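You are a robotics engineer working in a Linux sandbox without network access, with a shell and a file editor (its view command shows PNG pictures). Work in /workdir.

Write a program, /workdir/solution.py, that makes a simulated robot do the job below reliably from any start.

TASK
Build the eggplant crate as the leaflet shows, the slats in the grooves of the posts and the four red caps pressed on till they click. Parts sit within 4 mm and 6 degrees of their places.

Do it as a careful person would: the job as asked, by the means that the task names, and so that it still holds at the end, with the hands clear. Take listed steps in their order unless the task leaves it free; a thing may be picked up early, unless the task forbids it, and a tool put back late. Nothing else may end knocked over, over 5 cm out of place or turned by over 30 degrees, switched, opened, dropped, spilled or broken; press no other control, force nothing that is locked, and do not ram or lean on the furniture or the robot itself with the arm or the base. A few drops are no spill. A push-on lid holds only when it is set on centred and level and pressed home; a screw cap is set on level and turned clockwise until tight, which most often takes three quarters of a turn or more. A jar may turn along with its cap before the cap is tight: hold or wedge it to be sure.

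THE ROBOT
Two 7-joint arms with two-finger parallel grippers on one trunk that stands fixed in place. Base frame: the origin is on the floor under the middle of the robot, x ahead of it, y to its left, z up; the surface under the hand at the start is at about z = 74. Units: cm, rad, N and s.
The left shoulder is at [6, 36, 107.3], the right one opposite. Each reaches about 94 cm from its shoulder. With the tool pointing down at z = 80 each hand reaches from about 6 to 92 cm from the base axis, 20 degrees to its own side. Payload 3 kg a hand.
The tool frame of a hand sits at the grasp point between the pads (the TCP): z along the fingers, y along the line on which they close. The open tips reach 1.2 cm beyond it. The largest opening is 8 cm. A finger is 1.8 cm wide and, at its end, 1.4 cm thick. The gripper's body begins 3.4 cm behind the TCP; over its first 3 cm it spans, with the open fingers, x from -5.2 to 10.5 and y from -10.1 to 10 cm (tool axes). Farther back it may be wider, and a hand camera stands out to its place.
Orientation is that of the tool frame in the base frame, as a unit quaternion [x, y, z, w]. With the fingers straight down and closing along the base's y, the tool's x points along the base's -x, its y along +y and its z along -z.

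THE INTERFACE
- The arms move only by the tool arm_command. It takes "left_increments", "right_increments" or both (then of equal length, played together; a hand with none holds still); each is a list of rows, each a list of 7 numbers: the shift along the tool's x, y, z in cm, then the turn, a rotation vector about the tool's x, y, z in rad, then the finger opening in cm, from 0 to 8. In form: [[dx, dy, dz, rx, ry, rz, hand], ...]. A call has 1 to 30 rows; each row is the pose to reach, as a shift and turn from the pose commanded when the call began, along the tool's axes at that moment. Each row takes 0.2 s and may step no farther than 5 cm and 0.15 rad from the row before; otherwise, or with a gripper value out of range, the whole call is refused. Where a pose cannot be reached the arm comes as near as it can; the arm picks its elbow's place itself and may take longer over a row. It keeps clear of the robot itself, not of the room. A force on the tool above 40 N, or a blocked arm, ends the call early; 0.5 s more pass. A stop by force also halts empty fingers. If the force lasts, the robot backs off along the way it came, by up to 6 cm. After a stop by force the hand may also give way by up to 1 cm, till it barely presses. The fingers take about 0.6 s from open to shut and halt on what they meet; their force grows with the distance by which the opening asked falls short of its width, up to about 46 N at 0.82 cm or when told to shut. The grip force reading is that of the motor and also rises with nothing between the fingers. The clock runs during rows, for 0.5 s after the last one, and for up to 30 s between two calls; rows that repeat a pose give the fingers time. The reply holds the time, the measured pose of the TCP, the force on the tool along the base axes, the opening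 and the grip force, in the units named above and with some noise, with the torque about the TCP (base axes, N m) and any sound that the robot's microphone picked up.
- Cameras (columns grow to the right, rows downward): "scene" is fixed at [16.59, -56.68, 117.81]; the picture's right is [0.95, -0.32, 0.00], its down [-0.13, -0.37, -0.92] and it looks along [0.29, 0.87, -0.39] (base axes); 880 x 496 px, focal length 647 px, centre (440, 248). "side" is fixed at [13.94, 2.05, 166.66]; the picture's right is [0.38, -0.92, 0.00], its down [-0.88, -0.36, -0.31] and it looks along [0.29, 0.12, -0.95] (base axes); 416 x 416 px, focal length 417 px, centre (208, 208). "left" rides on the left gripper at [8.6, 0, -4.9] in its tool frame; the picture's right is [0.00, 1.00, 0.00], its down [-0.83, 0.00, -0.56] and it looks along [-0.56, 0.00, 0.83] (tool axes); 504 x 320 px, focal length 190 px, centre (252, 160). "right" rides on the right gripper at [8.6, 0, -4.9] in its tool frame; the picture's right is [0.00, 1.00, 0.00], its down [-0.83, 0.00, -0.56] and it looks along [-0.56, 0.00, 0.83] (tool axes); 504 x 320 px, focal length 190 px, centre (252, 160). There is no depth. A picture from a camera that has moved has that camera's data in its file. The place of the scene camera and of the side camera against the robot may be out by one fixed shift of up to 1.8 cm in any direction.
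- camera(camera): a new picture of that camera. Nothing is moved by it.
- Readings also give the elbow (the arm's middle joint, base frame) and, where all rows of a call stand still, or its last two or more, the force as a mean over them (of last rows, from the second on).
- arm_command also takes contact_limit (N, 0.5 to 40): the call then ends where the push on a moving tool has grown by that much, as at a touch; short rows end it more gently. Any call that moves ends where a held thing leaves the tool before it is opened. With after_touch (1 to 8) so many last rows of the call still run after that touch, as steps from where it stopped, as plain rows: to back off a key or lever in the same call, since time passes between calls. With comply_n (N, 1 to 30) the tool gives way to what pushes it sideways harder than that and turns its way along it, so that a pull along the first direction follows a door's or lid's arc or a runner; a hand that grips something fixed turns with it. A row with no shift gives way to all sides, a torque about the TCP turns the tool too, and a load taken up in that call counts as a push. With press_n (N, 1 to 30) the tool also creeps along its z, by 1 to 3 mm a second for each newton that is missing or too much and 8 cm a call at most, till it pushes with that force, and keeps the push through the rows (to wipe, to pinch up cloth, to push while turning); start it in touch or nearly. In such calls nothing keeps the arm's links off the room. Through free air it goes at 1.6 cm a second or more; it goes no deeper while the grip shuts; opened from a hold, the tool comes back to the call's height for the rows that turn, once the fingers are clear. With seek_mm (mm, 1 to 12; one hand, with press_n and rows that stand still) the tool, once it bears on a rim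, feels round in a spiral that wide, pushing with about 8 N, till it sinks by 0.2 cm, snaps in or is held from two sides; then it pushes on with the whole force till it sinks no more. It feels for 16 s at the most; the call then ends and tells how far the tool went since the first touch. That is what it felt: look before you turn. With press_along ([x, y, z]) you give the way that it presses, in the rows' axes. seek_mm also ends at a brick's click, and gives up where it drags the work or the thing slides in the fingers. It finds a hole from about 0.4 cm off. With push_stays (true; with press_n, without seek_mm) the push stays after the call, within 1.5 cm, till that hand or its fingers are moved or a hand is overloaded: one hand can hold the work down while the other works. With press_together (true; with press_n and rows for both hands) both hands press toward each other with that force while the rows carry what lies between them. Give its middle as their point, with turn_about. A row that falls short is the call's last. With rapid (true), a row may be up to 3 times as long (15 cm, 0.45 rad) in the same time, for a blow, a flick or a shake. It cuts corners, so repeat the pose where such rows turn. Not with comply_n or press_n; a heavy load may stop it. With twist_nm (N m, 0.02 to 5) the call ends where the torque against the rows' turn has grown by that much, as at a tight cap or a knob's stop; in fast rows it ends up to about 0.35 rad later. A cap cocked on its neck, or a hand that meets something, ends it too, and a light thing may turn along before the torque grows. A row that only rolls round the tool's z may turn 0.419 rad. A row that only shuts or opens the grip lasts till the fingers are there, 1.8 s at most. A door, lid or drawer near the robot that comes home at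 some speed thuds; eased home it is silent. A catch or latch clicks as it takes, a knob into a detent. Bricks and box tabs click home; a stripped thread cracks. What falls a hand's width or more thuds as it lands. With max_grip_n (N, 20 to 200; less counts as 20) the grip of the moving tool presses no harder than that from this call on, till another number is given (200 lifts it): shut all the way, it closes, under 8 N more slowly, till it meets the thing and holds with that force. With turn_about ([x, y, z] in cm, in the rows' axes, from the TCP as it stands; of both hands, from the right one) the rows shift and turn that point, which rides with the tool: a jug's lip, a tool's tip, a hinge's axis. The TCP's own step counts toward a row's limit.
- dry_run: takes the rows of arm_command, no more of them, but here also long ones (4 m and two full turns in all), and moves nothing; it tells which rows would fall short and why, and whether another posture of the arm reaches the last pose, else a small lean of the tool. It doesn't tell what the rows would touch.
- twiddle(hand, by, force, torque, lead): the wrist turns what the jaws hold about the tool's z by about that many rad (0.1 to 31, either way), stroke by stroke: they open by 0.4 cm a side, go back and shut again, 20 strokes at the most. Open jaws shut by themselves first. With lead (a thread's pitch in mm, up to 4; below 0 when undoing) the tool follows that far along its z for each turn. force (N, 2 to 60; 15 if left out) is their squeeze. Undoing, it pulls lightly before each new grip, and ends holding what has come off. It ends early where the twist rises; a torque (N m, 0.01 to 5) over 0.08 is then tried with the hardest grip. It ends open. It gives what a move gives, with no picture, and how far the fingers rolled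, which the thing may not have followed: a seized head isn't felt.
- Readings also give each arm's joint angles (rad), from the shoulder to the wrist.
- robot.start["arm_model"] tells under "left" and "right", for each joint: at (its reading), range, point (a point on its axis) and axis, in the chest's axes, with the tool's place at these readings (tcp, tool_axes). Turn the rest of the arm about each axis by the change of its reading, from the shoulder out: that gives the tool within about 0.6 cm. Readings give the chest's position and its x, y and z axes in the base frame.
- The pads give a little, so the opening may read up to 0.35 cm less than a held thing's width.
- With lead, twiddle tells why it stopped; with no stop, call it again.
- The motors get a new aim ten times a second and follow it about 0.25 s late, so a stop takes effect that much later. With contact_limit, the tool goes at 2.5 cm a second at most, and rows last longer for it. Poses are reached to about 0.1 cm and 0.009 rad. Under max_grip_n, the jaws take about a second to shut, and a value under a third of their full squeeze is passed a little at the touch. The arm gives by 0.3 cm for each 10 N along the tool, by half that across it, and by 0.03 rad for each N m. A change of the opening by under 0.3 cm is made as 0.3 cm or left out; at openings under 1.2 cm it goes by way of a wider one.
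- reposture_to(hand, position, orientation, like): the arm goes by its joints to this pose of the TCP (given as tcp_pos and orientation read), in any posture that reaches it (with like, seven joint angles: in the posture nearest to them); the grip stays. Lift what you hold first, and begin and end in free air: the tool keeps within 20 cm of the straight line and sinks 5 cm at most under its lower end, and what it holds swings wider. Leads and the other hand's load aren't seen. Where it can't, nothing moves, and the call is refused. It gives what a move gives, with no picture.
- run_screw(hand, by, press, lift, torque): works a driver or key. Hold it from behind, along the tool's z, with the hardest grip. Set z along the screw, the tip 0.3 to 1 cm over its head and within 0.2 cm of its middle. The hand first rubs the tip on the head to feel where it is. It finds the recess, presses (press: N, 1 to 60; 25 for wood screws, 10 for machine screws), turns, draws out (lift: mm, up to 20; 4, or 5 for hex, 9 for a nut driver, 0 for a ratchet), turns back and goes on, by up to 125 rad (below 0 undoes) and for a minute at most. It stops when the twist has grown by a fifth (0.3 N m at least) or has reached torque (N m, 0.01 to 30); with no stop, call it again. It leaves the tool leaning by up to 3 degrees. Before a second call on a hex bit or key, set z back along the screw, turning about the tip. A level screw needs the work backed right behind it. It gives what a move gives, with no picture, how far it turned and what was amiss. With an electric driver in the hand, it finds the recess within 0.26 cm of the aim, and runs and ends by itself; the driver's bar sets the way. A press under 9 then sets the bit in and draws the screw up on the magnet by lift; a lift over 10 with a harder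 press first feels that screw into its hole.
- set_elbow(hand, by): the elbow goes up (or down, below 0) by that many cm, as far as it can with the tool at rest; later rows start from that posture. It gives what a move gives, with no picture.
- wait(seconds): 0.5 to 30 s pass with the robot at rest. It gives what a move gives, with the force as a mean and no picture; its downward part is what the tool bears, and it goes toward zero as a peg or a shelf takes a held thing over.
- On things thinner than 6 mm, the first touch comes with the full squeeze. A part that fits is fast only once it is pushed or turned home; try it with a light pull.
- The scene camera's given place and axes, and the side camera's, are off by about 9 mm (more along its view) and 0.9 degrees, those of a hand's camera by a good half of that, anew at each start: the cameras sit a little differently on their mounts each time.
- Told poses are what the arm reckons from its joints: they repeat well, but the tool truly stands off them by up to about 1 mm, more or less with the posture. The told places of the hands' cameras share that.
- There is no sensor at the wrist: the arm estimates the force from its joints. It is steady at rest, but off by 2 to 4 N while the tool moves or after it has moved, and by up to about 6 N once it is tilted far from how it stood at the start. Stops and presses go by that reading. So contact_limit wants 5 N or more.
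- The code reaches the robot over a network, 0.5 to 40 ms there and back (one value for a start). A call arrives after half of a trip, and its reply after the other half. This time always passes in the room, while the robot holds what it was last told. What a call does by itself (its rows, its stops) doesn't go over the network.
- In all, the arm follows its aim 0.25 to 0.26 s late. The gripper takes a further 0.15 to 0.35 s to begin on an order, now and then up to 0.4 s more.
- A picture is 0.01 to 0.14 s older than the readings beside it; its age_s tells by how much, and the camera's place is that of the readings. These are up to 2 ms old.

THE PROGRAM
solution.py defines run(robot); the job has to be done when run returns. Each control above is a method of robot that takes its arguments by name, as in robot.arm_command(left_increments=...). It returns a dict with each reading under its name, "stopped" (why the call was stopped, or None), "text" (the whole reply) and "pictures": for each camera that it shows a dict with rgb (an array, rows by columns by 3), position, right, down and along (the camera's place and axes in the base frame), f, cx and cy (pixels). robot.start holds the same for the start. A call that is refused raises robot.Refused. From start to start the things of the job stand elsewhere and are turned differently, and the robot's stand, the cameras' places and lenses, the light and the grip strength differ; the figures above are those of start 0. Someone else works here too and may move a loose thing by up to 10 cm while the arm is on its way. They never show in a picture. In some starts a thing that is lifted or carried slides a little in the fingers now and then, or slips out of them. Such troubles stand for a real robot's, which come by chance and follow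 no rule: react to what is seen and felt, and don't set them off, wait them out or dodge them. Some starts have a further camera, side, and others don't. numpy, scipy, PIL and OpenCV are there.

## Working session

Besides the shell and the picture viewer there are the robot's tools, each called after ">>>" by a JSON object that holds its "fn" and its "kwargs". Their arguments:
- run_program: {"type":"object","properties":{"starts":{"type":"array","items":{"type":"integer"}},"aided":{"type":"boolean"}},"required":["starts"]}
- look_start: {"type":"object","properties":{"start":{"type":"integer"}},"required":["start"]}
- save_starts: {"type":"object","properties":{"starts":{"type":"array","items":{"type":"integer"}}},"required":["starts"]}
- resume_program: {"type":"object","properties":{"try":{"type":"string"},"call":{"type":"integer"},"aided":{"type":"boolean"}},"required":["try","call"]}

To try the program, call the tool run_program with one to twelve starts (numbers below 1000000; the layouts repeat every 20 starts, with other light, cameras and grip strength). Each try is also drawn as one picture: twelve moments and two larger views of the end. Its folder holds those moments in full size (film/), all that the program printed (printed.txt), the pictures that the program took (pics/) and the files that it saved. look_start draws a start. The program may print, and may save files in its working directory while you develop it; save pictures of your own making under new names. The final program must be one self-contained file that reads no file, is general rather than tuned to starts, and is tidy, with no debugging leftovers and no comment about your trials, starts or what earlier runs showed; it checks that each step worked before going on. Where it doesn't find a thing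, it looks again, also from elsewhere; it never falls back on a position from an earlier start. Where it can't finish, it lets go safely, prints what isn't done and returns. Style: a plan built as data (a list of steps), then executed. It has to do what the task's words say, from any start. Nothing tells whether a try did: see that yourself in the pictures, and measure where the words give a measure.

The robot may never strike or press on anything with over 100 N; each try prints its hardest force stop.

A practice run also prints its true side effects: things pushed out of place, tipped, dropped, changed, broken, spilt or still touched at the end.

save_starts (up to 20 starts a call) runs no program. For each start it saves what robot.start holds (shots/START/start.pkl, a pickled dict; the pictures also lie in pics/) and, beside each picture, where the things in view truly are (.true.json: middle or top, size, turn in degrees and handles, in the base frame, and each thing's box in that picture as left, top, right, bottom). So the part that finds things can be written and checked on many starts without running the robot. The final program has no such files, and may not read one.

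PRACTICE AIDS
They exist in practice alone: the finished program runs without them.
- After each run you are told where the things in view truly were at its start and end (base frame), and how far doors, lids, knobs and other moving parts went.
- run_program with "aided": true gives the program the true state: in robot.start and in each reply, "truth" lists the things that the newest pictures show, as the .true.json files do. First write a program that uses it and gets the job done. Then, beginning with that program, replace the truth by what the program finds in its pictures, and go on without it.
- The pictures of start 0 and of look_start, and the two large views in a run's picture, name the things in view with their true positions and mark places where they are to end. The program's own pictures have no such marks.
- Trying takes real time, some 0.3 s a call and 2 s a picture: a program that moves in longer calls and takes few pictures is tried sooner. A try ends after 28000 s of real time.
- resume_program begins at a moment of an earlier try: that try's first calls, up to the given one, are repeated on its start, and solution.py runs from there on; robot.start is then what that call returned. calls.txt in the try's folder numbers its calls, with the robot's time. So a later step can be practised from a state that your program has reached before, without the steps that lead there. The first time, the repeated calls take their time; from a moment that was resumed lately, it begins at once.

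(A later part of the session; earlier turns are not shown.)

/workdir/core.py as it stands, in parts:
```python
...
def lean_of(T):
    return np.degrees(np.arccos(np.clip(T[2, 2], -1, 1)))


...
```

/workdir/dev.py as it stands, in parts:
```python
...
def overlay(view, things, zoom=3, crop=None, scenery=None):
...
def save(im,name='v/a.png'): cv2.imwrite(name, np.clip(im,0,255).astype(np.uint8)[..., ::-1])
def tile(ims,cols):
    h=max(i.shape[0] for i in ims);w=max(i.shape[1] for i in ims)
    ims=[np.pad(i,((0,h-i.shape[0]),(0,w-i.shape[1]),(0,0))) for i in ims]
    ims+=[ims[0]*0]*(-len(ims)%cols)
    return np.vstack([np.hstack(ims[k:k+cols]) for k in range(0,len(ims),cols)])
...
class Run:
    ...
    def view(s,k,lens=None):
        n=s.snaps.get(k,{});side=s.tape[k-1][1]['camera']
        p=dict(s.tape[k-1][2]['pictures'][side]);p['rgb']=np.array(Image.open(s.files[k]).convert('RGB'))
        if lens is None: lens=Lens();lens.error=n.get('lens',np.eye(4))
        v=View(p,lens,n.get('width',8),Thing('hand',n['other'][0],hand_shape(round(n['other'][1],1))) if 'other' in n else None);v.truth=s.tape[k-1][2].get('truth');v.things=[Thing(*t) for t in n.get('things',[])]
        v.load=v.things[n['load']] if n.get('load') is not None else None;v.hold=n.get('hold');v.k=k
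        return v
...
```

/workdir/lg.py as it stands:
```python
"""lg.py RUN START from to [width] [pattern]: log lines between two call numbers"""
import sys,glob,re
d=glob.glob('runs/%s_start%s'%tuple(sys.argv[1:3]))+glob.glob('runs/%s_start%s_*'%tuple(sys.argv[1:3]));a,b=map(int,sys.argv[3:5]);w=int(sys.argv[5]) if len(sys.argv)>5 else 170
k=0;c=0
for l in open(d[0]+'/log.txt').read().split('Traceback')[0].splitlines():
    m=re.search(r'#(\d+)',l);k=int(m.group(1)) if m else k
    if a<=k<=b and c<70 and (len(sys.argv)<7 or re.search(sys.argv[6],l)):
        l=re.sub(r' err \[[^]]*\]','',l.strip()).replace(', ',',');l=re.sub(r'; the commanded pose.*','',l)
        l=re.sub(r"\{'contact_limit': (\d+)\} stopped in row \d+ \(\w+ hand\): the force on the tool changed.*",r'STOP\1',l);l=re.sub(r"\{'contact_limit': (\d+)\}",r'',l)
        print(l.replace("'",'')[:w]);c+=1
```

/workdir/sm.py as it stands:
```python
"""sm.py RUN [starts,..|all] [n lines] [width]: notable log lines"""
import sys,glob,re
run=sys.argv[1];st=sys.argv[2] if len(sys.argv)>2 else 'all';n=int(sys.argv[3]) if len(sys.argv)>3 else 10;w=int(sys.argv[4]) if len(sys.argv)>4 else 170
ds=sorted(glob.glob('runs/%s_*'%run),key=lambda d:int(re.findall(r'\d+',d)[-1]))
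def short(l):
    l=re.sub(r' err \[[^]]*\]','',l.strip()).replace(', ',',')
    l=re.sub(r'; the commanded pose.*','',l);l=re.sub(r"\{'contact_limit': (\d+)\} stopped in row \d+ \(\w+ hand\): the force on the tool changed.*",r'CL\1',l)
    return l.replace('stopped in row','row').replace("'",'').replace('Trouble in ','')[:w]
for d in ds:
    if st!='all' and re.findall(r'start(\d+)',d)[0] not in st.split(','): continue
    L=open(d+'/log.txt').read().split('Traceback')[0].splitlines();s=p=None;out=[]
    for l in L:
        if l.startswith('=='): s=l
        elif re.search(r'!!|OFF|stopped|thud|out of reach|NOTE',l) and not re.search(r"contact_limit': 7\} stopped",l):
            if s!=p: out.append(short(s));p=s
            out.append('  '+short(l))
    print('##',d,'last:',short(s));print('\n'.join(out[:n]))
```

```bash
cd /workdir && python lg.py 022 67 166 272 190 'best long slat|truth|#25[6-9]|#26|#27' 2>&1 | head -48;  python - <<'E' 2>&1 | tail -3
from dev import *
R=Run('022_start67')
ks=[k for k in R.calls if 236<k<272];print(ks)
ims=[]
for k in (ks[-7],ks[-5],ks[-2],ks[-1]):
    v=R.view(k);ims.append(overlay(v,[t for t in v.things if t.kind=='long slat' and abs(lean_of(t.pose)-90)<80 or t is v.load],2,(100,0,480,300),v.things))
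save(tile(ims,2))
E
```

```text
truth #170 OFF long slat [46.4,34.0,77.1] d[2.7,-1.3,0.1] tilt 43
best long slat (52.14 12.82 75.77|-2.1 -0.0 -0.6) d [0.04 -0.03 0.01|-0.5 -0.1 -0.0] 0.90
best long slat (48.60 31.35 85.74|-1.2 0.4 -2.1) d [0.05 -0.02 0.03|0.1 0.2 0.1] 0.38
best long slat (43.80 35.25 74.76|-1.0 -0.0 -0.2) d [0.05 -0.02 -0.01|-0.7 -0.1 -0.0] 0.76
best long slat (43.73 31.92 74.75|-0.9 -0.1 1.7) d [0.02 0.02 -0.02|0.9 -0.1 -0.0] 0.97
best long slat (43.79 36.35 79.18|178.9 0.1 -138.7) d [-9.20 10.77 3.42|-1.3 168.0 -63.2] 0.67
best long slat (43.79 36.35 79.18|178.9 0.1 -138.8) d [-0.00 -0.00 -0.00|-0.1 0.0 -0.0] 0.67
best long slat (46.58 36.98 78.34|-6.6 -6.9 123.0) d [-6.43 11.50 2.59|122.5 -8.9 4.8] 0.60
best long slat (45.06 37.15 78.16|-6.9 -7.3 122.7) d [-1.54 0.02 0.00|-0.4 -0.0 0.5] 0.62
best long slat (43.79 36.56 79.17|-1.1 -0.2 116.0) d [-9.20 10.97 3.42|116.0 0.8 0.8] 0.74
best long slat (43.79 36.56 79.17|-1.1 0.0 116.6) d [-0.01 -0.00 0.00|0.6 -0.0 -0.2] 0.74
best long slat (43.54 36.39 76.95|-0.9 -1.4 108.1) d [-0.24 -1.91 1.14|-8.5 0.7 1.2] 0.75
best long slat (44.98 36.36 76.80|0.0 -3.7 107.1) d [1.43 -0.17 0.07|-0.9 1.6 1.9] 0.71
best long slat (44.97 36.36 76.81|0.1 -3.6 107.1) d [-0.00 0.01 0.00|-0.0 -0.0 -0.1] 0.31
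best long slat (52.14 12.79 75.78|-2.2 -0.0 -0.8) d [0.03 -0.05 0.02|-0.7 -0.1 -0.0] 0.87
best long slat (43.76 35.31 74.75|-1.0 0.1 0.8) d [0.01 0.05 -0.03|0.4 0.1 0.0] 0.77
best long slat (43.73 31.89 74.76|-1.0 -0.0 1.5) d [0.03 0.01 -0.03|0.7 -0.0 0.0] 0.98
best long slat (44.97 36.33 76.90|0.3 -4.1 108.5) d [0.00 0.11 0.00|1.4 0.4 0.4] 0.70
truth #246 OFF long slat [43.7,35.7,77.0] d[-0.0,0.5,0.0] tilt 11
best long slat (45.04 36.31 76.71|-0.3 -2.6 106.9) d [0.06 -0.07 0.08|-0.2 -0.6 -0.9] 0.68
best long slat (43.53 36.33 76.65|-0.4 -1.9 106.7) d [-1.51 0.00 -0.02|-0.2 -0.3 -0.7] 0.73
#257 l (49.84 34.13 81.27|179.8 -9.8 -0.1) w 6.57 F [-0.55,1.75,0.24] ey 38
best long slat (43.54 36.34 76.62|-0.2 -1.8 106.7) d [0.01 -0.03 0.00|0.0 0.1 -0.2] 0.47
#259 l (49.82 34.27 76.00|-179.7 -9.9 0.1) w 6.57 F [-1.37,2.09,5.78] ey 39 
#260 l (49.91 34.25 76.07|179.9 -10.0 0.2) w 3.83 F [-0.54,0.3,9.85] ey 39
#261 l (49.77 34.25 78.16|-179.8 -10.3 0.3) w 3.8 F [0.26,2.46,-3.21] ey 39
== hand_over right hand  #261 t 623
#264 l (47.00 16.10 98.77|-86.4 -10.7 -13.4) w 3.8 F [0.46,1.34,-1.75] ey 32
#265 r (47.06 -10.02 99.10|-0.0 30.0 89.8) w 7.99 F [-3.44,-3.78,3.61] ey -60
truth #266 LOAD d[2.73,0.11,-1.47] tilt 16/119.7; LOAD d[0.1,-1.59,-0.97] tilt 16/119.7; LOAD d[-0.07,1.57,-1.06] tilt 11/119.7
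best long slat (45.28 9.82 99.98|90.8 -0.6 119.4) d [0.00 -0.01 0.07|-0.3 0.4 -0.0] 0.19
best long slat (44.74 9.86 99.96|88.4 -0.5 122.0) d [0.05 -0.29 -0.39|2.3 -1.7 1.1] 0.35
best long slat (44.72 9.80 99.94|88.4 -0.5 121.8) d [-0.01 -0.31 -0.48|2.4 -2.1 1.1] 0.34
#268 l (47.21 16.21 98.94|-85.3 -11.3 -11.9) w 3.8 F [-0.15,0.18,-2.33] ey 32
#269 r (47.06 -2.00 99.14|-0.1 29.8 90.3) w 2.61 F [-3.37,-3.01,3.05] ey -57
#270 r (47.05 -0.37 99.05|-0.3 30.1 89.7) w 2.61 F [-5.6,-3.3,3.1] ey -56 STOP8
== recover #270 t 652
#271 l (47.24 16.35 101.92|-85.3 -11.2 -11.6) w 2.11 F [0.18,2.57,0.6] ey 32
[237, 240, 243, 246, 249, 252, 255, 258, 266, 267]
```

View /workdir/v/a.png

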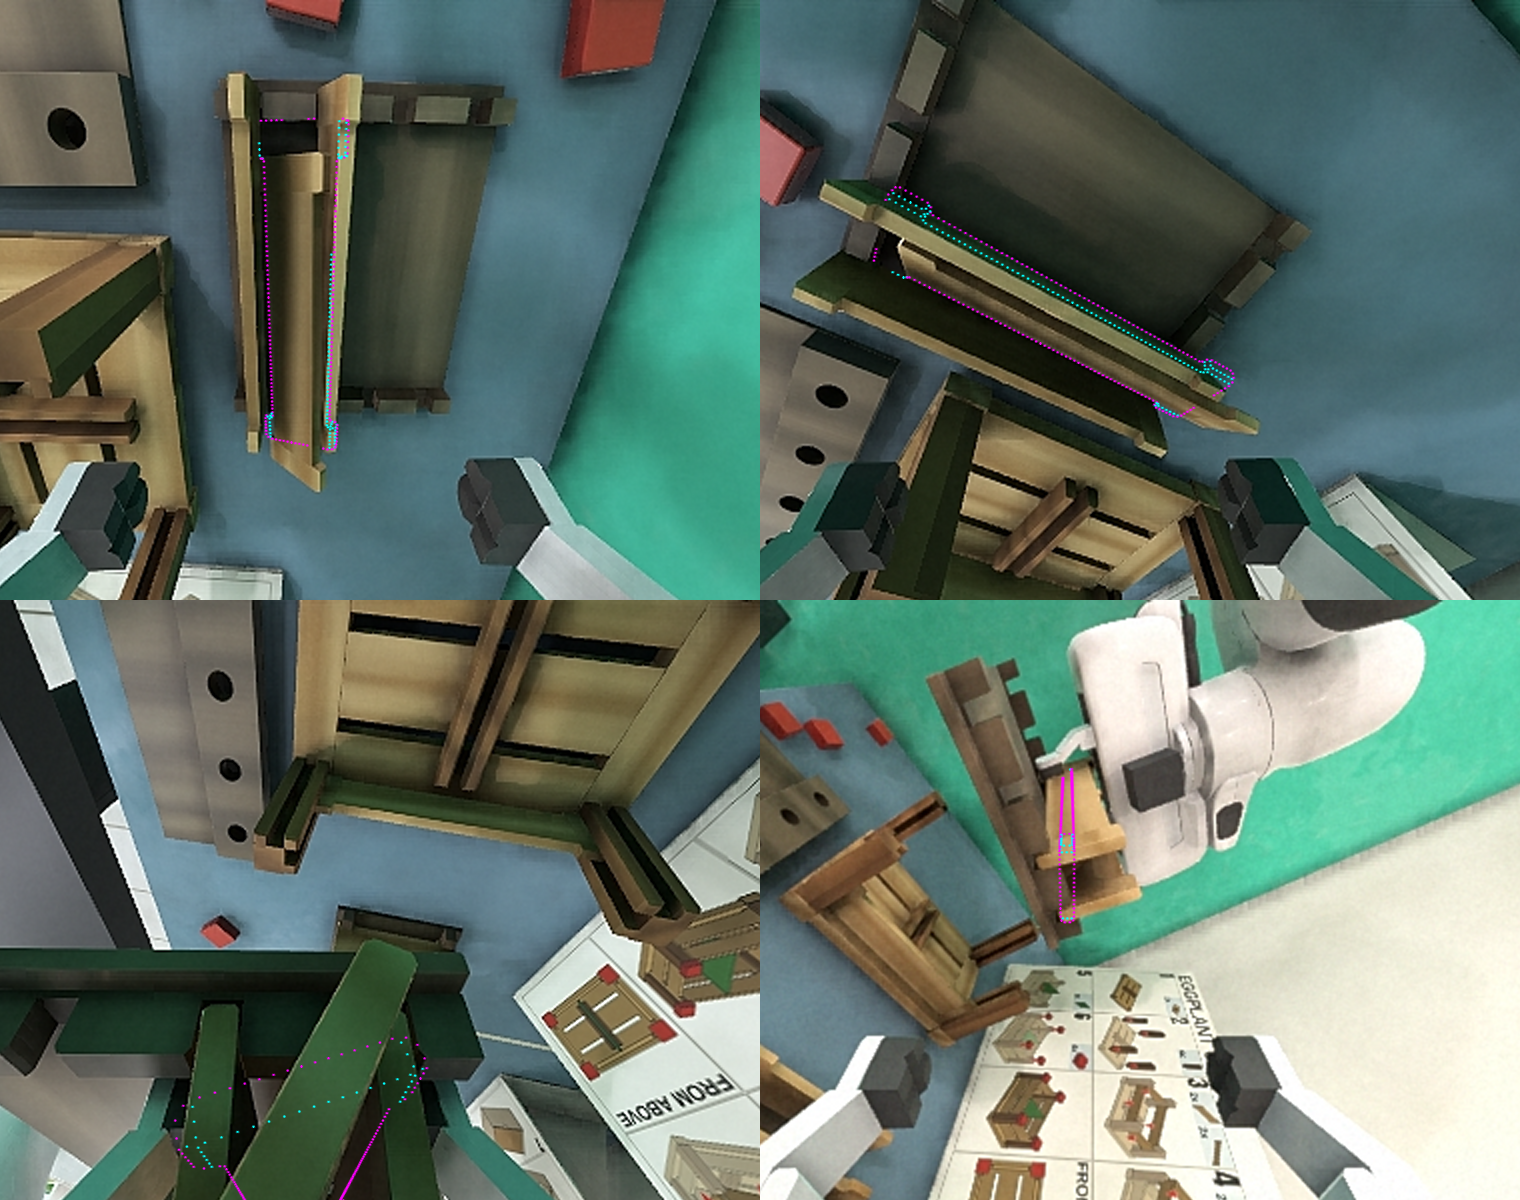

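```bash
cd /workdir && python sm.py 022 65 70 190 2>&1 | grep -v "^== take_stock" | head -64
```

```text
## runs/022_start65 last: == clear_hands #1743 t 2489
== fit_part (post,-1,-1) #45 t 203
  NOTE drop post row 2 of 21
  !! fit_part the post slipped out of the fingers
  truth #57 OFF corner post [32.2,24.6,75.6] d[-8.0,-3.8,-4.5] tilt 98; OFF corner cap [31.2,20.4,75.0] d[-1.5,-2.2,-0.2] tilt 9
  NOTE stock: missing [] astray [(cap,[31.5,14.1,75.0],11),(post,[32.2,24.6,75.7],98)]
== fit_part (post,-1,-1) #117 t 351
  NOTE   choose 20.3 table w2.4   post (36.15 23.45 76.26|-105.5 2.1 98.2) at [28,26,76,165,7,19] put [34,0,76,180,0,28] open 3.7 1.3s
  NOTE stock: missing [] astray [(cap,[31.4,14.1,75.0],11),(post,[38.5,-0.4,75.2],90)]
  NOTE   choose 4.5 (post,-1,-1) w2.4   post (42.58 -0.44 75.17|-104.3 -89.5 104.2) at [36,0,76,180,0,-40] put [60,11,83,-88,-50,-2] open 3.7 1.0s
== fit_part (post,1,1) #393 t 691
  #411 l (46.64 29.18 84.27|1.6 10.0 -0.3) w 2.4 F [-1.41,0.5,3.4] ey 27 CL9
== fit_part (long slat,-1,0) #415 t 725
  NOTE drop long slat row 3 of 20
  !! fit_part the long slat slipped out of the fingers
  truth #428 OFF long slat [52.7,37.6,77.3] d[0.7,-5.6,0.3] tilt 7
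  NOTE stock: missing [] astray [(cap,[31.4,14.1,75.0],11),(long slat,[52.7,37.5,77.2],7)]
== fit_part (long slat,-1,0) #470 t 818
  NOTE   choose 2.1 (long slat,-1,0) w0.7   long slat (52.42 37.49 75.04|-2.4 7.1 -1.0) at [50,38,79,-3,0,30] put [59,23,80,-88,23,1] open 2.0 3.4s
== fit_part (short slat,-1,0) #511 t 905
  #526 l (51.74 10.31 89.48|1.6 9.6 0.1) w 0.61 F [-0.9,0.2,0.0] ey 14 CL9
  #538 l (52.04 10.31 89.32|1.6 9.4 0.4) w 0.61 F [-1.3,-1.2,2.5] ey 13 CL9
  #550 l (51.83 10.33 89.29|1.6 9.3 0.5) w 0.61 F [-0.6,-0.1,-0.5] ey 13 CL9
  !! fit_part the short slat does not go in
  NOTE stock: missing [] astray [(cap,[31.4,14.2,75.0],11)]
== fit_part (short slat,-1,0) #611 t 1028
  #625 l (55.72 10.28 89.17|-178.5 0.8 0.1) w 0.61 F [-0.7,1.0,-0.5] ey 24 CL9
  #637 l (55.79 10.34 89.20|-179.0 0.6 0.3) w 0.61 F [3.2,1.4,0.1] ey 24 CL9
  #649 l (55.75 10.34 89.17|-178.7 0.8 0.0) w 0.61 F [1.1,1.3,0.0] ey 25 CL9
  !! fit_part the short slat does not go in
  NOTE stock: missing [] astray [(cap,[31.4,14.1,75.0],11)]
== slide short rack  #714 t 1168
  #731 l (51.23 10.24 89.37|1.7 13.4 -0.0) w 0.65 F [-0.2,-0.6,0.7] ey 14 CL9
  #743 l (51.33 10.28 89.22|1.8 14.2 0.3) w 0.65 F [0.2,0.5,0.9] ey 14 CL9
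  #755 l (51.55 10.26 89.39|1.1 16.8 -0.1) w 0.65 F [0.1,-0.6,-0.1] ey 14 CL9
  !! fit_part the short slat does not go in
  NOTE stock: missing [] astray [(cap,[31.4,14.2,75.0],11)]
== slide short rack  #816 t 1322
  NOTE drop short slat row 3 of 11
  !! fit_part the short slat slipped out of the fingers
  truth #830 OFF short slat [54.3,7.2,75.7] d[-0.1,6.0,-1.2] tilt 48
  NOTE stock: missing [] astray [(cap,[31.4,14.1,75.0],10),(short slat,[54.3,7.2,75.6],47)]
== fit_part (short slat,-1,0) #897 t 1453
  NOTE   choose 14.5 right hand w0.7 rough  short slat (54.28 8.82 74.05|1.9 -0.2 46.7) at [55,7,77,-178,0,0] put [47,8,101,-90,0,13] open 3.9 1.2s
== hand_over right hand  #903 t 1464
  #911 r (47.04 0.18 98.97|0.0 -30.0 90.0) w 2.56 F [3.5,-1.6,2.9] ey -59 CL8
  !! hand_over the right hand met the short slat
  !! fit_part the right hand met the short slat
  NOTE stock: missing [] astray [(cap,[31.4,14.1,75.0],11),(short slat,[47.1,6.6,98.8],179)]
== fit_part (short slat,-1,0) #970 t 1582
  NOTE   choose 8.9 (short slat,-1,0) w0.7   short slat (47.13 6.61 100.95|89.6 0.8 -178.7) at [47,7,99,-98,-10,1] put [54,11,78,-178,0,9] open 2.0 3.4s
  #998 l (53.57 10.39 87.51|-178.5 -5.2 0.0) w 0.7 F [-0.6,0.6,-0.8] ey 25 CL9
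  #1010 l (53.96 10.37 87.45|-178.7 -5.8 -0.3) w 0.7 F [2.3,-0.5,-0.4] ey 25 CL9
  #1022 l (53.48 10.47 87.49|-178.7 -7.0 0.2) w 0.7 F [0.5,-0.9,1.6] ey 25 CL9
  !! fit_part the short slat does not go in
  NOTE stock: missing [] astray [(cap,[31.4,14.1,75.0],11),(short slat,[38.5,-0.5,76.2],180)]
  NOTE stock: missing [] astray [(cap,[31.4,14.1,75.0],11),(short slat,[38.5,-0.5,76.1],180)]
== fit_part (short slat,-1,0) #1542 t 2156
  NOTE   choose 6.4 right hand w0.7   short slat (38.54 -0.52 78.33|-29.8 -0.1 -179.8) at [38,0,76,-30,5,9] put [47,7,99,-87,11,-30] open 2.0 2.6s
== hand_over right hand  #1548 t 2169
  NOTE   choose 10.1 (short slat,-1,0) w0.7  shallow short slat (47.03 6.50 101.13|-89.9 -0.1 -179.7) at [47,4,101,-90,0,0] put [56,11,80,2,0,0] open 2.0 3.4s
```

```bash
cd /workdir; ls; wc -l parts/*.py; ls runs | tail -30
```

```text
base_exp.py
build.py
core.py
dev.py
e21.py
e22.py
e23.py
e24.py
e25.py
ed.py
exp1.py
fix3.pkl
hooks.py
lg.py
lg.sh
log.txt
mksnap.py
mont.py
old_job.py
parts
parts_020
pics
plan_view.py
replay.py
runs
shots
slips.py
sm.py
smoke.py
solution.py
src
start0
t1.py
t10.py
t11.py
t12.py
t13.py
t14.py
t15.py
t16.py
t17.py
t18.py
t19.py
t2.py
t20.py
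t21.py
t22.py
t23.py
t3.py
t30.py
t31.py
t32.py
t33.py
t34.py
t35.py
t36.py
t37.py
t38.py
t39.py
t39b.py
t4.py
t40.py
t41.py
t42.py
t43.py
t44.py
t45.py
t46.py
t47.py
t48.py
t5.py
t6.py
t7.py
t8.py
t9.py
v
   154 parts/a_geometry.py
   141 parts/b_kit.py
   332 parts/c_vision.py
   121 parts/d_search.py
   389 parts/e_arm.py
   247 parts/f_plan.py
   798 parts/g_job.py
  2182 total
018_start49
018_start50
018_start51
018_start7
019_start45
020_start0
020_start12
020_start13
020_start15
020_start18
020_start2
020_start3
020_start4
020_start41
020_start45
020_start46
020_start51
021_start3
022_start61
022_start65
022_start66
022_start67
022_start68
022_start69
022_start70
022_start71
022_start74
022_start76
022_start77
022_start79
```

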